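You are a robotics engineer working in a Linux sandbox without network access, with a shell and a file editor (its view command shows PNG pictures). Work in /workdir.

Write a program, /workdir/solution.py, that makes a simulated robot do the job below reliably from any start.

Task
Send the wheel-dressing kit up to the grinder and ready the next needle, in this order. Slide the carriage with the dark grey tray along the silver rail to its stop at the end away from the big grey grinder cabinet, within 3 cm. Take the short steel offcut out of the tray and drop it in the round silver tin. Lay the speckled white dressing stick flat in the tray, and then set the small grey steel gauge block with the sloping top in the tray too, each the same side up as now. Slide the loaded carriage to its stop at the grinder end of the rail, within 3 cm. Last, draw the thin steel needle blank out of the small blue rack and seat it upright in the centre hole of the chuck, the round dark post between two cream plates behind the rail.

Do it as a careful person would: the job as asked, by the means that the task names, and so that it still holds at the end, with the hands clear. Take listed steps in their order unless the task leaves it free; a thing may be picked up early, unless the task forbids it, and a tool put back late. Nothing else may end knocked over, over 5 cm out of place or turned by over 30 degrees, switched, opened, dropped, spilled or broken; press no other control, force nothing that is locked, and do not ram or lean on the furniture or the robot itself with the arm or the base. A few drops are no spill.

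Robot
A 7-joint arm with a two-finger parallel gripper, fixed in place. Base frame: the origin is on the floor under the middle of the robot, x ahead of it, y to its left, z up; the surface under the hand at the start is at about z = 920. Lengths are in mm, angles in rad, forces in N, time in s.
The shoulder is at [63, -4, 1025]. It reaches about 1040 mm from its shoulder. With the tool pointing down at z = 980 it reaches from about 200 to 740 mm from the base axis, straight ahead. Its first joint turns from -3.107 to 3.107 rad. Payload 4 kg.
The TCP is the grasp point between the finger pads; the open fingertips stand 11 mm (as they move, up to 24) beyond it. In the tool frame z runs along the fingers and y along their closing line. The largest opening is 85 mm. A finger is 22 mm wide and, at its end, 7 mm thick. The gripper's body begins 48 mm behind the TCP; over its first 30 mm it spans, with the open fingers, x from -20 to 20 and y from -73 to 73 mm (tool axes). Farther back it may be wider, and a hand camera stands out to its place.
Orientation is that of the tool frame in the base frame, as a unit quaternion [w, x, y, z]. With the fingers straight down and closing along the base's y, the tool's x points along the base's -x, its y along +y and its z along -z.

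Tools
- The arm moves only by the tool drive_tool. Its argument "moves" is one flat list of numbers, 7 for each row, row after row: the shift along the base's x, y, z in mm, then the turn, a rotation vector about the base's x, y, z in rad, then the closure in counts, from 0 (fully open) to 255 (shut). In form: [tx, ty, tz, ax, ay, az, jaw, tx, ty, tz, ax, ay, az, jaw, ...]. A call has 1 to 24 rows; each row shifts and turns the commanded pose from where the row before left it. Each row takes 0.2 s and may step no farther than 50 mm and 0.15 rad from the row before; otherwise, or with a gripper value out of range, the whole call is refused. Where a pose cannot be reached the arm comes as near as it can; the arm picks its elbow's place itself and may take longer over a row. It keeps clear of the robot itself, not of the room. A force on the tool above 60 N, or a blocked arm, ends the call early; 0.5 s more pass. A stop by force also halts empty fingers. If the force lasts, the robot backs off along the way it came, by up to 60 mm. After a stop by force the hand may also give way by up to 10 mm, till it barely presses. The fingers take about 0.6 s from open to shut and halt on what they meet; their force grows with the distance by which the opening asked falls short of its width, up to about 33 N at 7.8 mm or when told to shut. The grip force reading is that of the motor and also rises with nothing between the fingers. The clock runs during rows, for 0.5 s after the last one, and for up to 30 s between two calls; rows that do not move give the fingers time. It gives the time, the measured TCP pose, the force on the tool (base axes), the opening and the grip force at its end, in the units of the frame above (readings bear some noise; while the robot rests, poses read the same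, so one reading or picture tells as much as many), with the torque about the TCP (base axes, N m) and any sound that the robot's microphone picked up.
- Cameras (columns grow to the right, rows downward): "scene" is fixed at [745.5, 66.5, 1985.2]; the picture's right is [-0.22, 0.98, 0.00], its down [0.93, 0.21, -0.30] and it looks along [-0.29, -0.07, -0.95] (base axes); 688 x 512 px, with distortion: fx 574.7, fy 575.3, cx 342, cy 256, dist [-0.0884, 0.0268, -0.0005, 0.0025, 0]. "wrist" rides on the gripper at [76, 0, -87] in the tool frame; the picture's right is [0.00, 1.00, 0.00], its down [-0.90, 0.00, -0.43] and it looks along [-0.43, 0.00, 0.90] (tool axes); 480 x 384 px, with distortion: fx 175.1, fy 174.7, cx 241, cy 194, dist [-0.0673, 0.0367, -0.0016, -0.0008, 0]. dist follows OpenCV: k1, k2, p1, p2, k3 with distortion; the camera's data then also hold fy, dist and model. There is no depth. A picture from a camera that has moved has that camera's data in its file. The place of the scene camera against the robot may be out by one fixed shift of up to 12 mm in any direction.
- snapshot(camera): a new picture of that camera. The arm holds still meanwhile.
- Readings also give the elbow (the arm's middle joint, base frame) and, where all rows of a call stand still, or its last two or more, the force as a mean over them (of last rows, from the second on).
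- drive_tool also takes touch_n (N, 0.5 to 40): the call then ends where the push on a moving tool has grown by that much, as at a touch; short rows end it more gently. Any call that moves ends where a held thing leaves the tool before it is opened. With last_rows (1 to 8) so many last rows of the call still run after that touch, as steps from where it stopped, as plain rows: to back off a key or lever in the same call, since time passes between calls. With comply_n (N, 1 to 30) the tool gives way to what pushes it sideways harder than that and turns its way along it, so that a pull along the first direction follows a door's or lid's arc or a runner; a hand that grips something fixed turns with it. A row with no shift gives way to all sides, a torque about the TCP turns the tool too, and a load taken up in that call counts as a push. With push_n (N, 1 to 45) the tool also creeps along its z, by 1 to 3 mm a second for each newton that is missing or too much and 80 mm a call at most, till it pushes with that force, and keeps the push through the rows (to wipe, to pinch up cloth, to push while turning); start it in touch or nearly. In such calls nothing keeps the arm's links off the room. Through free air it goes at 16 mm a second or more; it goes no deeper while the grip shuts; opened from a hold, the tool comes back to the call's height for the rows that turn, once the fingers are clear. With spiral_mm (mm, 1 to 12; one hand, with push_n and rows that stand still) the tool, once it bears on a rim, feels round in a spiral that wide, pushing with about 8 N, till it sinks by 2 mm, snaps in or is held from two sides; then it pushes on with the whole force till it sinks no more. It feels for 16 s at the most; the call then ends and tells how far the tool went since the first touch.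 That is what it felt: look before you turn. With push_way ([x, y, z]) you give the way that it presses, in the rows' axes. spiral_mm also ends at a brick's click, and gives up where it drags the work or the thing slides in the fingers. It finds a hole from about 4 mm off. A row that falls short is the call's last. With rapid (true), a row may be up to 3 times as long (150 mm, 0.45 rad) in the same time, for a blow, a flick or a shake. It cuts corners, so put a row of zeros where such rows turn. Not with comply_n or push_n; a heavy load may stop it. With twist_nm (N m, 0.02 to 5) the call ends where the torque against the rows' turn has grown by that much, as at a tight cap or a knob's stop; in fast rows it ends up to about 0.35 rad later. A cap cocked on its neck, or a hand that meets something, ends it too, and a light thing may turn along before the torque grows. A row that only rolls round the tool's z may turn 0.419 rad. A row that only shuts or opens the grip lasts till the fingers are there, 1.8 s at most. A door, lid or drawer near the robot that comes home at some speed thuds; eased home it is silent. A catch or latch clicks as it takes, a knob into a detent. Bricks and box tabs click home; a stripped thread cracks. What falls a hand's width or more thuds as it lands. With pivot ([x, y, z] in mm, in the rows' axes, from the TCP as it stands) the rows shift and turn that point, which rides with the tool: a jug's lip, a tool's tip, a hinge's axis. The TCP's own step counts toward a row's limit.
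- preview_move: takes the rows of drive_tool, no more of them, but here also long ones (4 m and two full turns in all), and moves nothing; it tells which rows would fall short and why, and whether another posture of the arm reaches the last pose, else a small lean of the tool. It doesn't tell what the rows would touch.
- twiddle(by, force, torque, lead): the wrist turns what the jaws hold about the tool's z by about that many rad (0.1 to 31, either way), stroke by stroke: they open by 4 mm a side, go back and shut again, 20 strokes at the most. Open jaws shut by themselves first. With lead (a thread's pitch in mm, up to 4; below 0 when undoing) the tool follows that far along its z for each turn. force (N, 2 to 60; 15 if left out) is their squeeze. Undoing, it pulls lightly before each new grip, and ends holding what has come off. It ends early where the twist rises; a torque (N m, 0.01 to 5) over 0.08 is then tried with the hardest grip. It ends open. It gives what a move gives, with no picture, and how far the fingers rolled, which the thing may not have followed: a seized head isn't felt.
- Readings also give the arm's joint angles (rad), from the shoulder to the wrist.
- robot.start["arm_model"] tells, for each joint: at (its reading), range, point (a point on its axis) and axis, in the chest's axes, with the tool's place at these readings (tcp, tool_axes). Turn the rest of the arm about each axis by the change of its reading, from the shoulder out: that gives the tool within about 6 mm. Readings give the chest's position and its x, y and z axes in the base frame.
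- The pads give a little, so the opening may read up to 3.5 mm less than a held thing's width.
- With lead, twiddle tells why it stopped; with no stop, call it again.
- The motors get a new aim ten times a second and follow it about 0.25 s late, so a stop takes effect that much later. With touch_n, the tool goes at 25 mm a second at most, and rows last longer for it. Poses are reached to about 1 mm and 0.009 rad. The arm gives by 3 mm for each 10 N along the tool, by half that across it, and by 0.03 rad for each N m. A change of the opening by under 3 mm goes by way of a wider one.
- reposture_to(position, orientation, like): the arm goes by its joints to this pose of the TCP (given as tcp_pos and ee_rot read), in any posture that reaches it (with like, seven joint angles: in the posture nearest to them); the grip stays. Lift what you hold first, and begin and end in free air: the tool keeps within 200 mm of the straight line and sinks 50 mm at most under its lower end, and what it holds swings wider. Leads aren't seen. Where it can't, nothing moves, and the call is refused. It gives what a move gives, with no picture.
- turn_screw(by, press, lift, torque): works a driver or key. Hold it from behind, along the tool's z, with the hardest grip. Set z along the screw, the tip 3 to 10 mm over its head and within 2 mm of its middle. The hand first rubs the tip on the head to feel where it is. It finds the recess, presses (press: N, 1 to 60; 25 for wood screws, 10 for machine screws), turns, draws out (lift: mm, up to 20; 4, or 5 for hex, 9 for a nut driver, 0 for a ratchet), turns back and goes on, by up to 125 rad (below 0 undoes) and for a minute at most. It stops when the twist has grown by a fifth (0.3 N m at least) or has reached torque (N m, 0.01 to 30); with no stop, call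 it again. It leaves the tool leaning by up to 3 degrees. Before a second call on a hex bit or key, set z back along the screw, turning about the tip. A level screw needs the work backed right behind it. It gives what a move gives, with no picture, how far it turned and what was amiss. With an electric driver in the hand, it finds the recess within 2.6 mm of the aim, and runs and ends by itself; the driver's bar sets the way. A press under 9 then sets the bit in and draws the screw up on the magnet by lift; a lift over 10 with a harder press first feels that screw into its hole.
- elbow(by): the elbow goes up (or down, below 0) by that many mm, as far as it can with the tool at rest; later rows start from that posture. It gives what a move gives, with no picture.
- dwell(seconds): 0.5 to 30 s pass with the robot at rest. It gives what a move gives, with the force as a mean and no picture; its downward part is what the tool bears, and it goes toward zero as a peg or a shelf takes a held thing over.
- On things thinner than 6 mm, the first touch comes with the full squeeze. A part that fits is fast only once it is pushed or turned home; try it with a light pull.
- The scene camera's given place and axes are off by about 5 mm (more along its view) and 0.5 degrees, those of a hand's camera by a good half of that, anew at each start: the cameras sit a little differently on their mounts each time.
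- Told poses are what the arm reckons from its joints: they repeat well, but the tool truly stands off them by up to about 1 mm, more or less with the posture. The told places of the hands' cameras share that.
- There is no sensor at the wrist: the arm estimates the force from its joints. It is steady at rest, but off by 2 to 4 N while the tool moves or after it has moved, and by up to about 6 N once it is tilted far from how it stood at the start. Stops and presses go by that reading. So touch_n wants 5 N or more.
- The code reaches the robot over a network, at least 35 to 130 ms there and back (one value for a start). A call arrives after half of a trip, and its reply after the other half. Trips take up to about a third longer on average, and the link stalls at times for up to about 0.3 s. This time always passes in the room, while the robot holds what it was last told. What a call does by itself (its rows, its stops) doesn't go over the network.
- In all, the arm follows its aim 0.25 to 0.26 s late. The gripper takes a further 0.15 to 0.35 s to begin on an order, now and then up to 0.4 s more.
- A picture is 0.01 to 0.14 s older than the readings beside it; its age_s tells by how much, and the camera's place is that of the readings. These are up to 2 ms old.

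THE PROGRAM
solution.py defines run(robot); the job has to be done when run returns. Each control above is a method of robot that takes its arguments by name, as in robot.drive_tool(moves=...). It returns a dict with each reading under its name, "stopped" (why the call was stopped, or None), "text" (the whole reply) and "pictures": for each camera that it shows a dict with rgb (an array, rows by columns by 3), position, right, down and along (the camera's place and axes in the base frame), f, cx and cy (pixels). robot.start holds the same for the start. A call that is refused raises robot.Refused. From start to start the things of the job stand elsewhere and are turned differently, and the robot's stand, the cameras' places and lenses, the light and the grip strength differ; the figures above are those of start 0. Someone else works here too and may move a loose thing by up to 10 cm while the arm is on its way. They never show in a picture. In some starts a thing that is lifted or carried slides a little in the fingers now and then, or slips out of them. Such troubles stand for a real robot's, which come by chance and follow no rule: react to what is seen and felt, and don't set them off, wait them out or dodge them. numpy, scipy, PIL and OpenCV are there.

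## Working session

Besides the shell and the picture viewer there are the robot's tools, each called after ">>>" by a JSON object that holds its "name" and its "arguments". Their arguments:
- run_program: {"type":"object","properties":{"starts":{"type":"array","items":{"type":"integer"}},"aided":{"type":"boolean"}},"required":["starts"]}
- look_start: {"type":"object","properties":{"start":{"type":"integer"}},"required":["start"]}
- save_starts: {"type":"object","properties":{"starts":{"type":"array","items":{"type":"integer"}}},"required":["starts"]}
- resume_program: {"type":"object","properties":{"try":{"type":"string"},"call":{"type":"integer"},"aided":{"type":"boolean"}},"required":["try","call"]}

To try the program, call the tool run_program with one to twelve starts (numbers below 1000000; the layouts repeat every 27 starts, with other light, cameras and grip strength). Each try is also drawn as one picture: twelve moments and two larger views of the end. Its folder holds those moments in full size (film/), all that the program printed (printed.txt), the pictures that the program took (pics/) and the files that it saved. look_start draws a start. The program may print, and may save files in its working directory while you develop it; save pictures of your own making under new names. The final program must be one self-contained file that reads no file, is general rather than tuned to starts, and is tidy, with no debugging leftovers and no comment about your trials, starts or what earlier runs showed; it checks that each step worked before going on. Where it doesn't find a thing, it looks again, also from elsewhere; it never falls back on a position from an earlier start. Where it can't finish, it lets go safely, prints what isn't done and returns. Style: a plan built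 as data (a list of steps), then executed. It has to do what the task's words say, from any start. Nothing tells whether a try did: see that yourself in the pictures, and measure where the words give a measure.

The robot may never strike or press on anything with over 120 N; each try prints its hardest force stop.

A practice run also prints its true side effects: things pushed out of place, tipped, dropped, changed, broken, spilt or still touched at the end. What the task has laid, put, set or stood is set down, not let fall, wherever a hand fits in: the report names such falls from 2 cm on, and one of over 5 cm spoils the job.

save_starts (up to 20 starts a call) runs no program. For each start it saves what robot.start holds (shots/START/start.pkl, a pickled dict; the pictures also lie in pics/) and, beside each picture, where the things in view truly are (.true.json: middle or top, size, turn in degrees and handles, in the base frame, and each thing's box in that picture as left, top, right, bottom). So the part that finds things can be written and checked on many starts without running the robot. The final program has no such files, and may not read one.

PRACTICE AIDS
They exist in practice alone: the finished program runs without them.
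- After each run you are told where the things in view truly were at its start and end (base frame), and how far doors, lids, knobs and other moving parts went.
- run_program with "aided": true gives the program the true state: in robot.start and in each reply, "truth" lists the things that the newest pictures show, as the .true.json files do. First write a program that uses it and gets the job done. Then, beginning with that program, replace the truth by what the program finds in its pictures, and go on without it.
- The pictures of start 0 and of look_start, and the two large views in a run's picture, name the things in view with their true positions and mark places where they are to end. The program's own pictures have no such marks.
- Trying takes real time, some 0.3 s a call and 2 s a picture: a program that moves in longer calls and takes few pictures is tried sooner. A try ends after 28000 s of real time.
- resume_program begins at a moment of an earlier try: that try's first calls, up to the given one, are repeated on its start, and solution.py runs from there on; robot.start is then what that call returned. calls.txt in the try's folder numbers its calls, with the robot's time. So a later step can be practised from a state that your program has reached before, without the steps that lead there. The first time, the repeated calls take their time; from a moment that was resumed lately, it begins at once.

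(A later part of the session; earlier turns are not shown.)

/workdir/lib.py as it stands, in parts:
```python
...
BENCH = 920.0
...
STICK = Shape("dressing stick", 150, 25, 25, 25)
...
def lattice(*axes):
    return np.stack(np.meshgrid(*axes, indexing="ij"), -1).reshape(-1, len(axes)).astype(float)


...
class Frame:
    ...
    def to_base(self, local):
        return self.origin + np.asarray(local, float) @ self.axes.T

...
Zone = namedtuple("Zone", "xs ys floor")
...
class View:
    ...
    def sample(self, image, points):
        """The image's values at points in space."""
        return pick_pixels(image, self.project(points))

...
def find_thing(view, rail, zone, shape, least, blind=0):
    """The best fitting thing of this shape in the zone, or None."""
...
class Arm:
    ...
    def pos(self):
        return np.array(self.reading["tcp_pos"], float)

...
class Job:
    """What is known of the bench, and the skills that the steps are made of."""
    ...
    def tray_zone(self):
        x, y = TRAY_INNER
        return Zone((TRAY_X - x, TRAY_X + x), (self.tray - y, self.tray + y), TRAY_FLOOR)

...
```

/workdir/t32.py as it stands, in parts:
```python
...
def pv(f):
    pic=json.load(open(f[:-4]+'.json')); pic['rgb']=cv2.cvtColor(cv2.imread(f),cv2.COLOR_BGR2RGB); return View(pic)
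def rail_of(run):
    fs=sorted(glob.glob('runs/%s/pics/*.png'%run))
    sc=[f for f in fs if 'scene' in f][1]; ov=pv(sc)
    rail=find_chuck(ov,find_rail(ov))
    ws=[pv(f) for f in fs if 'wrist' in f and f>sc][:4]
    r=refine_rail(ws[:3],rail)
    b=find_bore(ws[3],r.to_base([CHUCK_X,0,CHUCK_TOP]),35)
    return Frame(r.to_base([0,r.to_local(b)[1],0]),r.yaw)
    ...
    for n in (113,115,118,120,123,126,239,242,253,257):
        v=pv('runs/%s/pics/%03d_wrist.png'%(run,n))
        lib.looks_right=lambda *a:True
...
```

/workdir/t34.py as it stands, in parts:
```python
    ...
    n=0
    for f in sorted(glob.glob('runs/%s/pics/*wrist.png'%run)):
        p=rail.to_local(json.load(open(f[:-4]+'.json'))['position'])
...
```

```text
truly, parts that move: shuttle carriage slides from 0 (shut) to 600 (open) mm: 250 at the start, -0 to 600 on the way, -0 at the end; index chuck turns from 0 (shut) to 240 (open) degrees: 0 at the start, 0 to 0 on the way, 0 at the end; white index wheel turns from 0 (shut) to 240 (open) degrees: 0 at the start, 0 to 0 on the way, 0 at the end; speed switch turns from 0 (shut) to 90 (open) degrees: 0 at the start, 0 to 0 on the way, 0 at the end; mode switch turns from 0 (shut) to 90 (open) degrees: 0 at the start, 0 to 0 on the way, 0 at the end; start button slides from 0 (shut) to 4 (open) mm: -0 at the start, -0 to -0 on the way, -0 at the end; coolant switch turns from 0 (shut) to 90 (open) degrees: 0 at the start, 0 to 0 on the way, 0 at the end; stop button slides from 0 (shut) to 4 (open) mm: -0 at the start, -0 to -0 on the way, -0 at the end
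Done: look over the bench
Done: slide the carriage to its stop away from the grinder
Done: drop the offcut in the tin
Done: lay the dressing stick in the tray
Done: set the gauge block in the tray
Done: slide the carriage to its stop at the grinder
Done: seat the needle in the chuck
Done: take the hand away

start 2054: the program ran to its end; ended at 348 s after 156 calls; force stops 0; side effects: none; picture: runs/049_start2054/film.png
truly, at the start (base frame, mm): shuttle carriage middle [583.0, -100.0, 978.0], slid to 250.0 (shut 0.0, open 600.0); steel offcut middle [580.0, -120.0, 986.0], turned 0.0 degrees; scrap tin middle [451.0, -137.0, 945.0], turned 16.0 degrees; white dressing stick middle [444.0, 212.0, 932.0], turned -108.0 degrees; shuttle tray top [581.0, -100.0, 984.0], turned -90.0 degrees; angle gauge block middle [428.0, 393.0, 932.0], turned -85.0 degrees; needle blank middle [366.0, 62.0, 986.0], turned -90.0 degrees; index chuck bore top [685.0, 167.0, 1000.0], turned -90.0 degrees; start button middle [163.0, -378.0, 1220.0], slid to -0.0 (shut 0.0, open 4.0); speed switch middle [165.0, -373.0, 1100.0], turned to 0.0 degrees (shut 0.0, open 90.0); blue needle rack middle [400.0, 64.0, 942.0], turned 0.0 degrees; stop button middle [88.0, -350.0, 1220.0], slid to -0.0 (shut 0.0, open 4.0); needle pallet middle [711.0, -22.0, 1196.0], turned -90.0 degrees; needle pallet middle [710.0, -21.0, 1176.0], turned -91.0 degrees; needle pallet middle [710.0, -22.0, 1135.0], turned -90.0 degrees; coolant switch middle [66.0, -336.0, 1100.0], turned to 0.0 degrees (shut 0.0, open 90.0)
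truly, at the end (base frame, mm): shuttle carriage middle [583.0, -350.0, 978.0], slid to -0.0 (shut 0.0, open 600.0); steel offcut middle [453.0, -137.0, 927.0], turned -91.0 degrees; scrap tin middle [451.0, -137.0, 945.0], turned 16.0 degrees; white dressing stick middle [562.0, -327.0, 996.0], turned -90.0 degrees; shuttle tray top [581.0, -350.0, 984.0], turned -90.0 degrees; angle gauge block middle [591.0, -429.0, 996.0], turned -90.0 degrees; needle blank middle [683.0, 167.0, 1059.0], turned -86.0 degrees; index chuck bore top [685.0, 167.0, 1000.0], turned -90.0 degrees; blue needle rack middle [400.0, 64.0, 942.0], turned 0.0 degrees; index chuck middle [685.0, 167.0, 1006.0], turned to 0.0 degrees (shut 0.0, open 240.0); needle pallet middle [710.0, -21.0, 1176.0], turned -91.0 degrees; needle pallet middle [710.0, -22.0, 1135.0], turned -90.0 degrees; needle pallet middle [711.0, -23.0, 1155.0], turned -90.0 degrees; needle pallet middle [711.0, -22.0, 1196.0], turned -90.0 degrees; needle pallet middle [711.0, -21.0, 1114.0], turned -91.0 degrees; needle pallet middle [710.0, -23.0, 1094.0], turned -90.0 degrees
truly, parts that move: shuttle carriage slides from 0 (shut) to 600 (open) mm: 250 at the start, -0 to 600 on the way, -0 at the end; start button slides from 0 (shut) to 4 (open) mm: -0 at the start, -0 to -0 on the way, -0 at the end; speed switch turns from 0 (shut) to 90 (open) degrees: 0 at the start, 0 to 0 on the way, 0 at the end; stop button slides from 0 (shut) to 4 (open) mm: -0 at the start, -0 to -0 on the way, -0 at the end; coolant switch turns from 0 (shut) to 90 (open) degrees: 0 at the start, 0 to 0 on the way, 0 at the end; index chuck turns from 0 (shut) to 240 (open) degrees: 0 at the start, 0 to 0 on the way, 0 at the end; white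 index wheel turns from 0 (shut) to 240 (open) degrees: 0 at the start, 0 to 0 on the way, 0 at the end; mode switch turns from 0 (shut) to 90 (open) degrees: 0 at the start, 0 to 0 on the way, 0 at the end
Done: look over the bench
Done: slide the carriage to its stop away from the grinder
Done: drop the offcut in the tin
Done: lay the dressing stick in the tray
set the gauge block in the tray: the gauge block slipped out of the fingers
Done: set the gauge block in the tray
Done: slide the carriage to its stop at the grinder
Done: seat the needle in the chuck
Done: take the hand away

start 2055: the program ran to its end; ended at 415 s after 228 calls; force stops 0; side effects: none; picture: runs/049_start2055/film.png
truly, at the start (base frame, mm): shuttle carriage middle [583.0, -100.0, 978.0], slid to 250.0 (shut 0.0, open 600.0); steel offcut middle [580.0, -120.0, 986.0], turned 0.0 degrees; scrap tin middle [320.0, -244.0, 945.0], turned 57.0 degrees; white dressing stick middle [372.0, 202.0, 932.0], turned 155.0 degrees; shuttle tray top [581.0, -100.0, 984.0], turned -90.0 degrees; angle gauge block middle [356.0, 412.0, 932.0], turned -156.0 degrees; needle blank middle [366.0, 59.0, 986.0], turned -90.0 degrees; index chuck bore top [685.0, 167.0, 1000.0], turned -90.0 degrees; blue needle rack middle [400.0, 61.0, 942.0], turned 0.0 degrees; white index wheel middle [654.0, 368.0, 975.0], turned to 0.0 degrees (shut 0.0, open 240.0); index chuck middle [685.0, 167.0, 1006.0], turned to 0.0 degrees (shut 0.0, open 240.0); banded card pack middle [402.0, 645.0, 957.0], turned -90.0 degrees; card holder middle [400.0, 645.0, 950.0], turned -90.0 degrees
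truly, at the end (base frame, mm): shuttle carriage middle [583.0, -350.0, 978.0], slid to -0.0 (shut 0.0, open 600.0); steel offcut middle [341.0, -297.0, 926.0], turned -89.0 degrees; scrap tin middle [338.0, -295.0, 945.0], turned 56.0 degrees; white dressing stick middle [560.0, -326.0, 996.0], turned 90.0 degrees; shuttle tray top [581.0, -350.0, 984.0], turned -90.0 degrees; angle gauge block middle [591.0, -428.0, 996.0], turned 90.0 degrees; needle blank middle [687.0, 166.0, 1059.0], turned -87.0 degrees; index chuck bore top [685.0, 167.0, 1000.0], turned -90.0 degrees; blue needle rack middle [400.0, 61.0, 942.0], turned 0.0 degrees; index chuck middle [685.0, 167.0, 1006.0], turned to 0.0 degrees (shut 0.0, open 240.0); needle pallet middle [710.0, -21.0, 1176.0], turned -91.0 degrees; needle pallet middle [710.0, -22.0, 1135.0], turned -90.0 degrees; needle pallet middle [711.0, -23.0, 1155.0], turned -90.0 degrees; needle pallet middle [711.0, -22.0, 1196.0], turned -90.0 degrees; needle pallet middle [711.0, -21.0, 1114.0], turned -91.0 degrees; white index wheel middle [654.0, 368.0, 975.0], turned to 0.0 degrees (shut 0.0, open 240.0)
truly, parts that move: shuttle carriage slides from 0 (shut) to 600 (open) mm: 250 at the start, -0 to 600 on the way, -0 at the end; white index wheel turns from 0 (shut) to 240 (open) degrees: 0 at the start, 0 to 0 on the way, 0 at the end; index chuck turns from 0 (shut) to 240 (open) degrees: 0 at the start, 0 to 0 on the way, 0 at the end; speed switch turns from 0 (shut) to 90 (open) degrees: 0 at the start, 0 to 0 on the way, 0 at the end; mode switch turns from 0 (shut) to 90 (open) degrees: 0 at the start, 0 to 0 on the way, 0 at the end; start button slides from 0 (shut) to 4 (open) mm: -0 at the start, -0 to -0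 on the way, -0 at the end; coolant switch turns from 0 (shut) to 90 (open) degrees: 0 at the start, 0 to 0 on the way, 0 at the end; stop button slides from 0 (shut) to 4 (open) mm: -0 at the start, -0 to -0 on the way, -0 at the end
Done: look over the bench
Done: slide the carriage to its stop away from the grinder
drop the offcut in the tin: the offcut slipped out of the fingers
drop the offcut in the tin: the check failed
Done: drop the offcut in the tin
Done: lay the dressing stick in the tray
Done: set the gauge block in the tray
Done: slide the carriage to its stop at the grinder
Done: seat the needle in the chuck
Done: take the hand away

start 2056: the program ran to its end; ended at 308 s after 140 calls; force stops 0; side effects: none; picture: runs/049_start2056/film.png
truly, at the start (base frame, mm): shuttle carriage middle [583.0, -100.0, 978.0], slid to 250.0 (shut 0.0, open 600.0); steel offcut middle [580.0, -120.0, 986.0], turned 0.0 degrees; scrap tin middle [426.0, -40.0, 945.0], turned 10.0 degrees; white dressing stick middle [307.0, 295.0, 932.0], turned -92.0 degrees; shuttle tray top [581.0, -100.0, 984.0], turned -90.0 degrees; angle gauge block middle [477.0, 345.0, 932.0], turned -85.0 degrees; needle blank middle [366.0, 52.0, 986.0], turned -90.0 degrees; index chuck bore top [685.0, 167.0, 1000.0], turned -90.0 degrees; speed switch middle [165.0, -373.0, 1100.0], turned to 0.0 degrees (shut 0.0, open 90.0); coolant switch middle [66.0, -336.0, 1100.0], turned to 0.0 degrees (shut 0.0, open 90.0); mode switch middle [165.0, -373.0, 1000.0], turned to 0.0 degrees (shut 0.0, open 90.0); blue needle rack middle [400.0, 54.0, 942.0], turned 0.0 degrees
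truly, at the end (base frame, mm): shuttle carriage middle [583.0, -350.0, 978.0], slid to -0.0 (shut 0.0, open 600.0); steel offcut middle [427.0, -39.0, 927.0], turned -90.0 degrees; scrap tin middle [426.0, -40.0, 945.0], turned 10.0 degrees; white dressing stick middle [560.0, -325.0, 996.0], turned -90.0 degrees; shuttle tray top [581.0, -350.0, 984.0], turned -90.0 degrees; angle gauge block middle [590.0, -428.0, 996.0], turned -90.0 degrees; needle blank middle [684.0, 166.0, 1059.0], turned -87.0 degrees; index chuck bore top [685.0, 167.0, 1000.0], turned -90.0 degrees; blue needle rack middle [401.0, 54.0, 942.0], turned 0.0 degrees; index chuck middle [685.0, 167.0, 1006.0], turned to 0.0 degrees (shut 0.0, open 240.0); needle pallet middle [710.0, -21.0, 1176.0], turned -91.0 degrees; needle pallet middle [710.0, -22.0, 1135.0], turned -90.0 degrees; needle pallet middle [711.0, -23.0, 1155.0], turned -90.0 degrees; needle pallet middle [711.0, -22.0, 1196.0], turned -90.0 degrees; needle pallet middle [711.0, -21.0, 1114.0], turned -91.0 degrees; needle pallet middle [710.0, -23.0, 1094.0], turned -90.0 degrees
truly, parts that move: shuttle carriage slides from 0 (shut) to 600 (open) mm: 250 at the start, -0 to 600 on the way, -0 at the end; speed switch turns from 0 (shut) to 90 (open) degrees: 0 at the start, 0 to 0 on the way, 0 at the end; coolant switch turns from 0 (shut) to 90 (open) degrees: 0 at the start, 0 to 0 on the way, 0 at the end; mode switch turns from 0 (shut) to 90 (open) degrees: 0 at the start, 0 to 0 on the way, 0 at the end; index chuck turns from 0 (shut) to 240 (open) degrees: 0 at the start, 0 to 0 on the way, 0 at the end; white index wheel turns from 0 (shut) to 240 (open) degrees: 0 at the start, 0 to 0 on the way, 0 at the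 end
Done: look over the bench
Done: slide the carriage to its stop away from the grinder
Done: drop the offcut in the tin
Done: lay the dressing stick in the tray
Done: set the gauge block in the tray
Done: slide the carriage to its stop at the grinder
Done: seat the needle in the chuck
Done: take the hand away

start 2057: the program ran to its end; ended at 352 s after 172 calls; force stops 0; side effects: none; picture: runs/049_start2057/film.png
truly, at the start (base frame, mm): shuttle carriage middle [583.0, -100.0, 978.0], slid to 250.0 (shut 0.0, open 600.0); steel offcut middle [580.0, -120.0, 986.0], turned 0.0 degrees; scrap tin middle [400.0, -89.0, 945.0], turned -78.0 degrees; white dressing stick middle [496.0, 375.0, 932.0], turned 99.0 degrees; shuttle tray top [581.0, -100.0, 984.0], turned -90.0 degrees; angle gauge block middle [363.0, 308.0, 932.0], turned -178.0 degrees; needle blank middle [406.0, 98.0, 986.0], turned -90.0 degrees; index chuck bore top [685.0, 167.0, 1000.0], turned -90.0 degrees; blue needle rack middle [440.0, 100.0, 942.0], turned 0.0 degrees; needle pallet middle [710.0, -21.0, 1176.0], turned -91.0 degrees; needle pallet middle [711.0, -22.0, 1196.0], turned -90.0 degrees; needle pallet middle [711.0, -23.0, 1155.0], turned -90.0 degrees; needle pallet middle [710.0, -22.0, 1135.0], turned -90.0 degrees; needle pallet middle [711.0, -21.0, 1114.0], turned -91.0 degrees; needle pallet middle [710.0, -23.0, 1094.0], turned -90.0 degrees; needle pallet middle [711.0, -22.0, 1073.0], turned -90.0 degrees
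truly, at the end (base frame, mm): shuttle carriage middle [583.0, -350.0, 978.0], slid to -0.0 (shut 0.0, open 600.0); steel offcut middle [400.0, -90.0, 926.0], turned 90.0 degrees; scrap tin middle [400.0, -89.0, 945.0], turned -78.0 degrees; white dressing stick middle [562.0, -325.0, 996.0], turned -90.0 degrees; shuttle tray top [581.0, -350.0, 984.0], turned -90.0 degrees; angle gauge block middle [593.0, -428.0, 996.0], turned 90.0 degrees; needle blank middle [685.0, 167.0, 1059.0], turned -91.0 degrees; index chuck bore top [685.0, 167.0, 1000.0], turned -90.0 degrees; blue needle rack middle [440.0, 100.0, 942.0], turned 0.0 degrees; index chuck middle [685.0, 167.0, 1006.0], turned to 0.0 degrees (shut 0.0, open 240.0); needle pallet middle [710.0, -21.0, 1176.0], turned -91.0 degrees; needle pallet middle [710.0, -22.0, 1135.0], turned -90.0 degrees; needle pallet middle [711.0, -23.0, 1155.0], turned -90.0 degrees; needle pallet middle [711.0, -22.0, 1196.0], turned -90.0 degrees; needle pallet middle [711.0, -21.0, 1114.0], turned -91.0 degrees; needle pallet middle [710.0, -23.0, 1094.0], turned -90.0 degrees
truly, parts that move: shuttle carriage slides from 0 (shut) to 600 (open) mm: 250 at the start, -0 to 600 on the way, -0 at the end; index chuck turns from 0 (shut) to 240 (open) degrees: 0 at the start, 0 to 0 on the way, 0 at the end; white index wheel turns from 0 (shut) to 240 (open) degrees: 0 at the start, 0 to 0 on the way, 0 at the end; speed switch turns from 0 (shut) to 90 (open) degrees: 0 at the start, 0 to 0 on the way, 0 at the end; mode switch turns from 0 (shut) to 90 (open) degrees: 0 at the start, 0 to 0 on the way, 0 at the end; coolant switch turns from 0 (shut) to 90 (open) degrees: 0 at the start, 0 to 0 on the way, 0 at the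 end
Done: look over the bench
Done: slide the carriage to its stop away from the grinder
drop the offcut in the tin: the offcut slipped out of the fingers
Done: drop the offcut in the tin
Done: lay the dressing stick in the tray
Done: set the gauge block in the tray
Done: slide the carriage to its stop at the grinder
Done: seat the needle in the chuck
Done: take the hand away

start 2058: the program ran to its end; ended at 305 s after 136 calls; force stops 0; side effects: none; picture: runs/049_start2058/film.png
truly, at the start (base frame, mm): shuttle carriage middle [583.0, -150.0, 978.0], slid to 250.0 (shut 0.0, open 600.0); steel offcut middle [580.0, -170.0, 986.0], turned 0.0 degrees; scrap tin middle [351.0, -3.0, 945.0], turned 104.0 degrees; white dressing stick middle [346.0, 313.0, 932.0], turned -160.0 degrees; shuttle tray top [581.0, -150.0, 984.0], turned -90.0 degrees; angle gauge block middle [469.0, 544.0, 932.0], turned 119.0 degrees; needle blank middle [366.0, 109.0, 986.0], turned -90.0 degrees; index chuck bore top [685.0, 117.0, 1000.0], turned -90.0 degrees; blue needle rack middle [400.0, 111.0, 942.0], turned 0.0 degrees; index chuck middle [685.0, 117.0, 1006.0], turned to 0.0 degrees (shut 0.0, open 240.0); white index wheel middle [654.0, 318.0, 975.0], turned to 0.0 degrees (shut 0.0, open 240.0); needle pallet middle [710.0, -71.0, 1176.0], turned -91.0 degrees; needle pallet middle [711.0, -72.0, 1196.0], turned -90.0 degrees; needle pallet middle [711.0, -73.0, 1155.0], turned -90.0 degrees; needle pallet middle [710.0, -72.0, 1135.0], turned -90.0 degrees; needle pallet middle [711.0, -71.0, 1114.0], turned -91.0 degrees
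truly, at the end (base frame, mm): shuttle carriage middle [583.0, -400.0, 978.0], slid to -0.0 (shut 0.0, open 600.0); steel offcut middle [353.0, -2.0, 927.0], turned -91.0 degrees; scrap tin middle [351.0, -3.0, 945.0], turned 104.0 degrees; white dressing stick middle [561.0, -378.0, 996.0], turned 90.0 degrees; shuttle tray top [581.0, -400.0, 984.0], turned -90.0 degrees; angle gauge block middle [591.0, -479.0, 996.0], turned 90.0 degrees; needle blank middle [686.0, 118.0, 1059.0], turned -100.0 degrees; index chuck bore top [685.0, 117.0, 1000.0], turned -90.0 degrees; blue needle rack middle [400.0, 110.0, 942.0], turned 1.0 degrees; index chuck middle [685.0, 117.0, 1006.0], turned to 0.0 degrees (shut 0.0, open 240.0); needle pallet middle [710.0, -71.0, 1176.0], turned -91.0 degrees; needle pallet middle [710.0, -72.0, 1135.0], turned -90.0 degrees; needle pallet middle [711.0, -73.0, 1155.0], turned -90.0 degrees; needle pallet middle [711.0, -72.0, 1196.0], turned -90.0 degrees; needle pallet middle [711.0, -71.0, 1114.0], turned -91.0 degrees; needle pallet middle [710.0, -73.0, 1094.0], turned -90.0 degrees
truly, parts that move: shuttle carriage slides from 0 (shut) to 600 (open) mm: 250 at the start, -0 to 600 on the way, -0 at the end; index chuck turns from 0 (shut) to 240 (open) degrees: 0 at the start, 0 to 0 on the way, 0 at the end; white index wheel turns from 0 (shut) to 240 (open) degrees: 0 at the start, 0 to 0 on the way, 0 at the end; speed switch turns from 0 (shut) to 90 (open) degrees: 0 at the start, 0 to 0 on the way, 0 at the end; coolant switch turns from 0 (shut) to 90 (open) degrees: 0 at the start, 0 to 0 on the way, 0 at the end; mode switch turns from 0 (shut) to 90 (open) degrees: 0 at the start, 0 to 0 on the way, 0 at the end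; start button slides from 0 (shut) to 4 (open) mm: -0 at the start, -0 to -0 on the way, -0 at the end
Done: look over the bench
Done: slide the carriage to its stop away from the grinder
Done: drop the offcut in the tin
Done: lay the dressing stick in the tray
Done: set the gauge block in the tray
Done: slide the carriage to its stop at the grinder
Done: seat the needle in the chuck
Done: take the hand away
```

```bash
cd /workdir && cat > t35.py <<'EOF'
from t32 import *
run='049_start2052'; rail=rail_of(run); j=Job.__new__(Job); j.rail=rail; j.tray=83
rows=[]
for f in sorted(glob.glob('runs/%s/pics/*wrist.png'%run))[12:32]:
    v=pv(f)
    if v.pos[2]<1170: continue
    for z in (j.tray_zone(),Zone((-300,-50),(50,400),BENCH)):
        s=find_thing(v,rail,z,STICK,0.7)
        if s and np.linalg.norm((s.origin-v.pos)[:2])<60:
            g=v.sample(v.grey,s.to_base(lattice(np.arange(-80,80,.25),np.arange(-15,15,.25),[25])).reshape(640,120,3)).T
            im=cv2.cvtColor(np.uint8(np.hstack([g,g[::-1,::-1]])),cv2.COLOR_GRAY2BGR); cv2.putText(im,f[-13:-10]+' z%d'%z.floor,(2,12),0,0.5,(0,255,255),1); rows.append(im)
cv2.imwrite('v/stick.png',np.vstack(rows))
EOF
python3 t35.py; ls runs/049_start2055/pics | grep png | sed 's/_wrist.png//' | tr '\n' ' ' | cut -c1-300; python3 - <<'EOF'
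import cv2,glob,numpy as np
fs=sorted(glob.glob('/workdir/runs/049_start2055/pics/*wrist.png'))[8:44]
ims=[]
for f in fs:
    im=cv2.resize(cv2.imread(f),(240,192),interpolation=cv2.INTER_AREA); cv2.putText(im,f[-13:-10],(2,12),0,0.45,(0,255,255),1); ims.append(im)
cv2.imwrite('/workdir/v/m.png',np.vstack([np.hstack(ims[i:i+6]) for i in range(0,36,6)]))
EOF
```

```text
000_scene.png 000 004 005_scene.png 007 010 012 015 018 031 034 038 042 045 049 065 067 070 073 075 077 080 082 084 086 089 091 093 095 097 099 102 104 107 109 112 114 116 118 120 122 125 127 130 133 135 139 144 153 158 160 163 166 179 181 186 199 202 214 216 218 221 223 225 230 235 238 241 245 258 
```

View /workdir/v/stick.png

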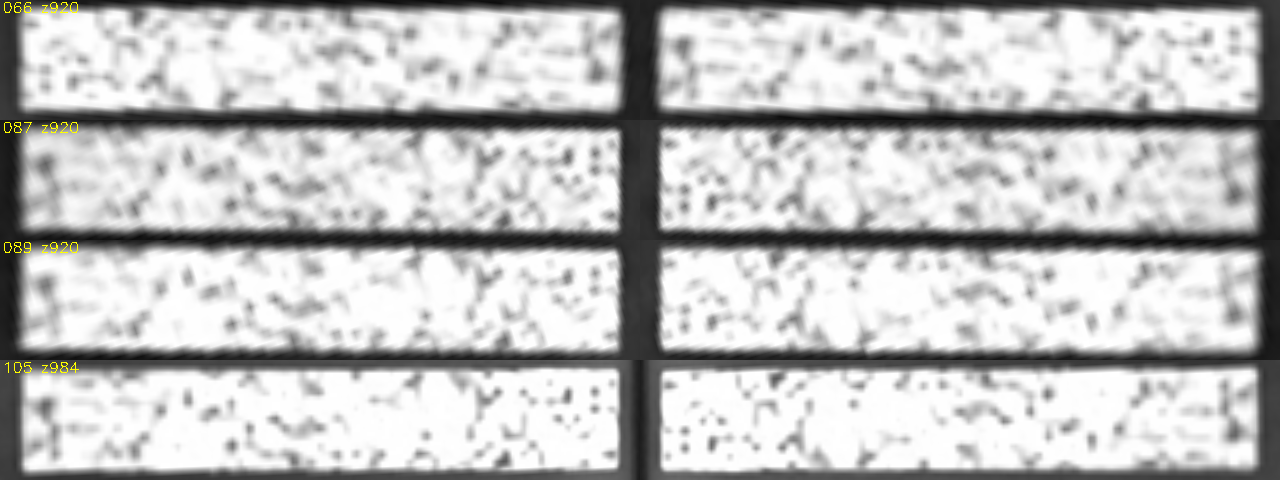

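View /workdir/v/m.png

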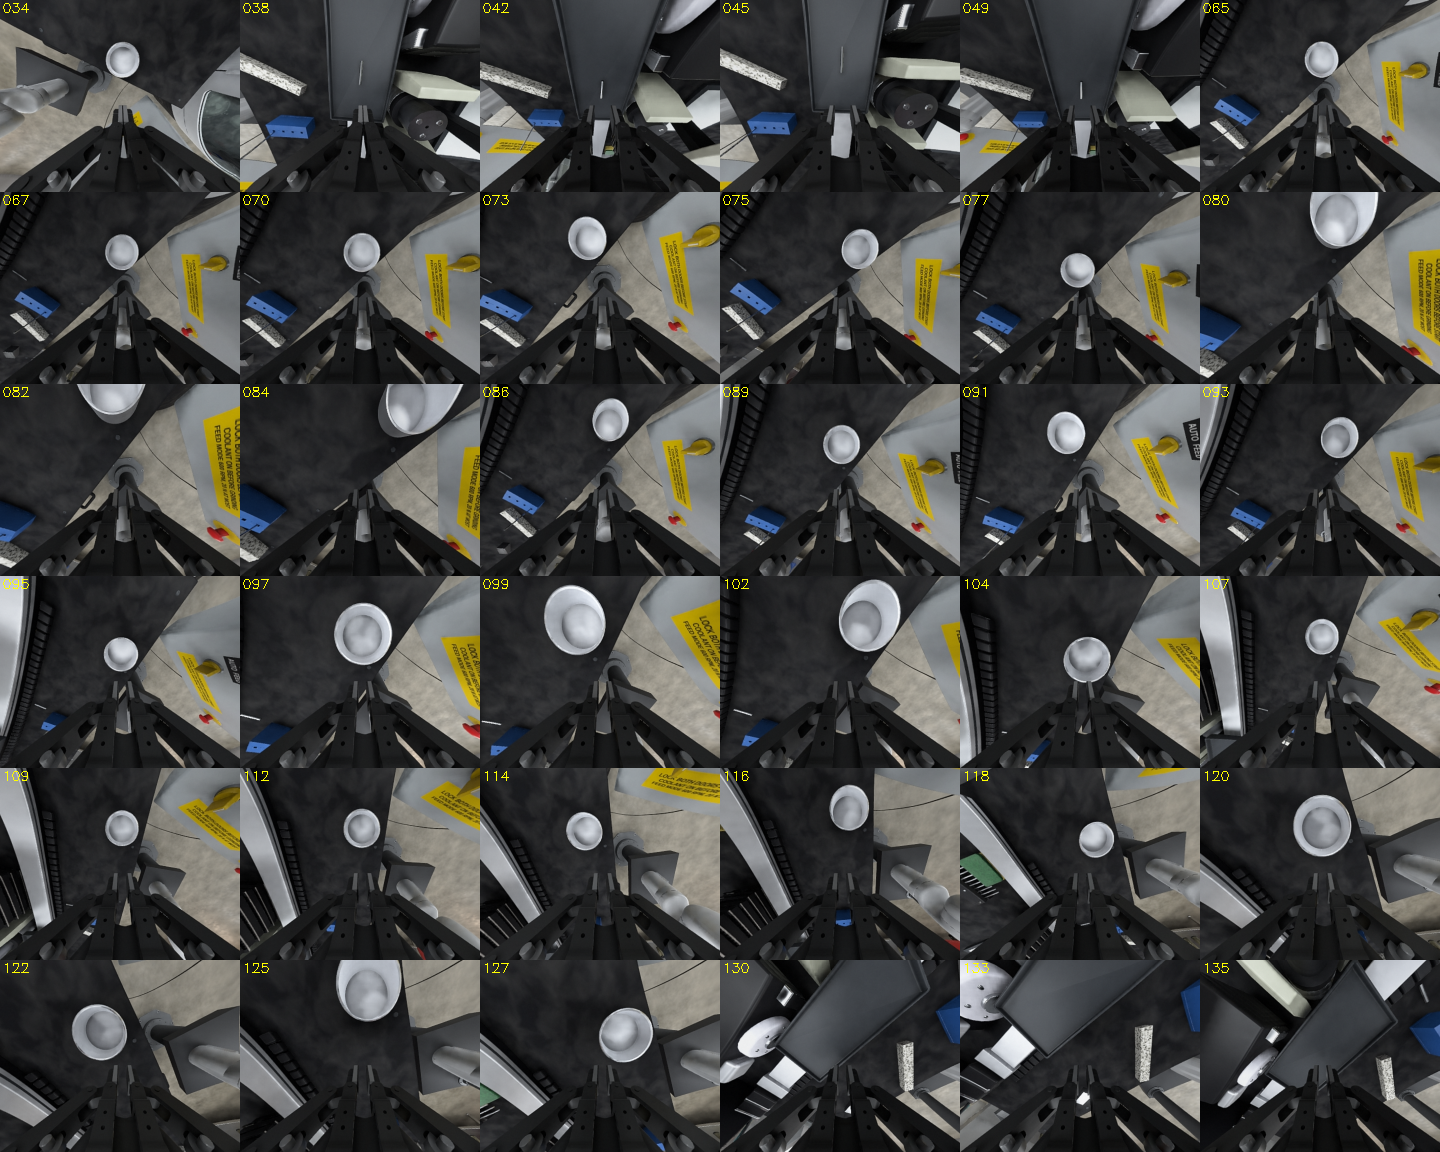

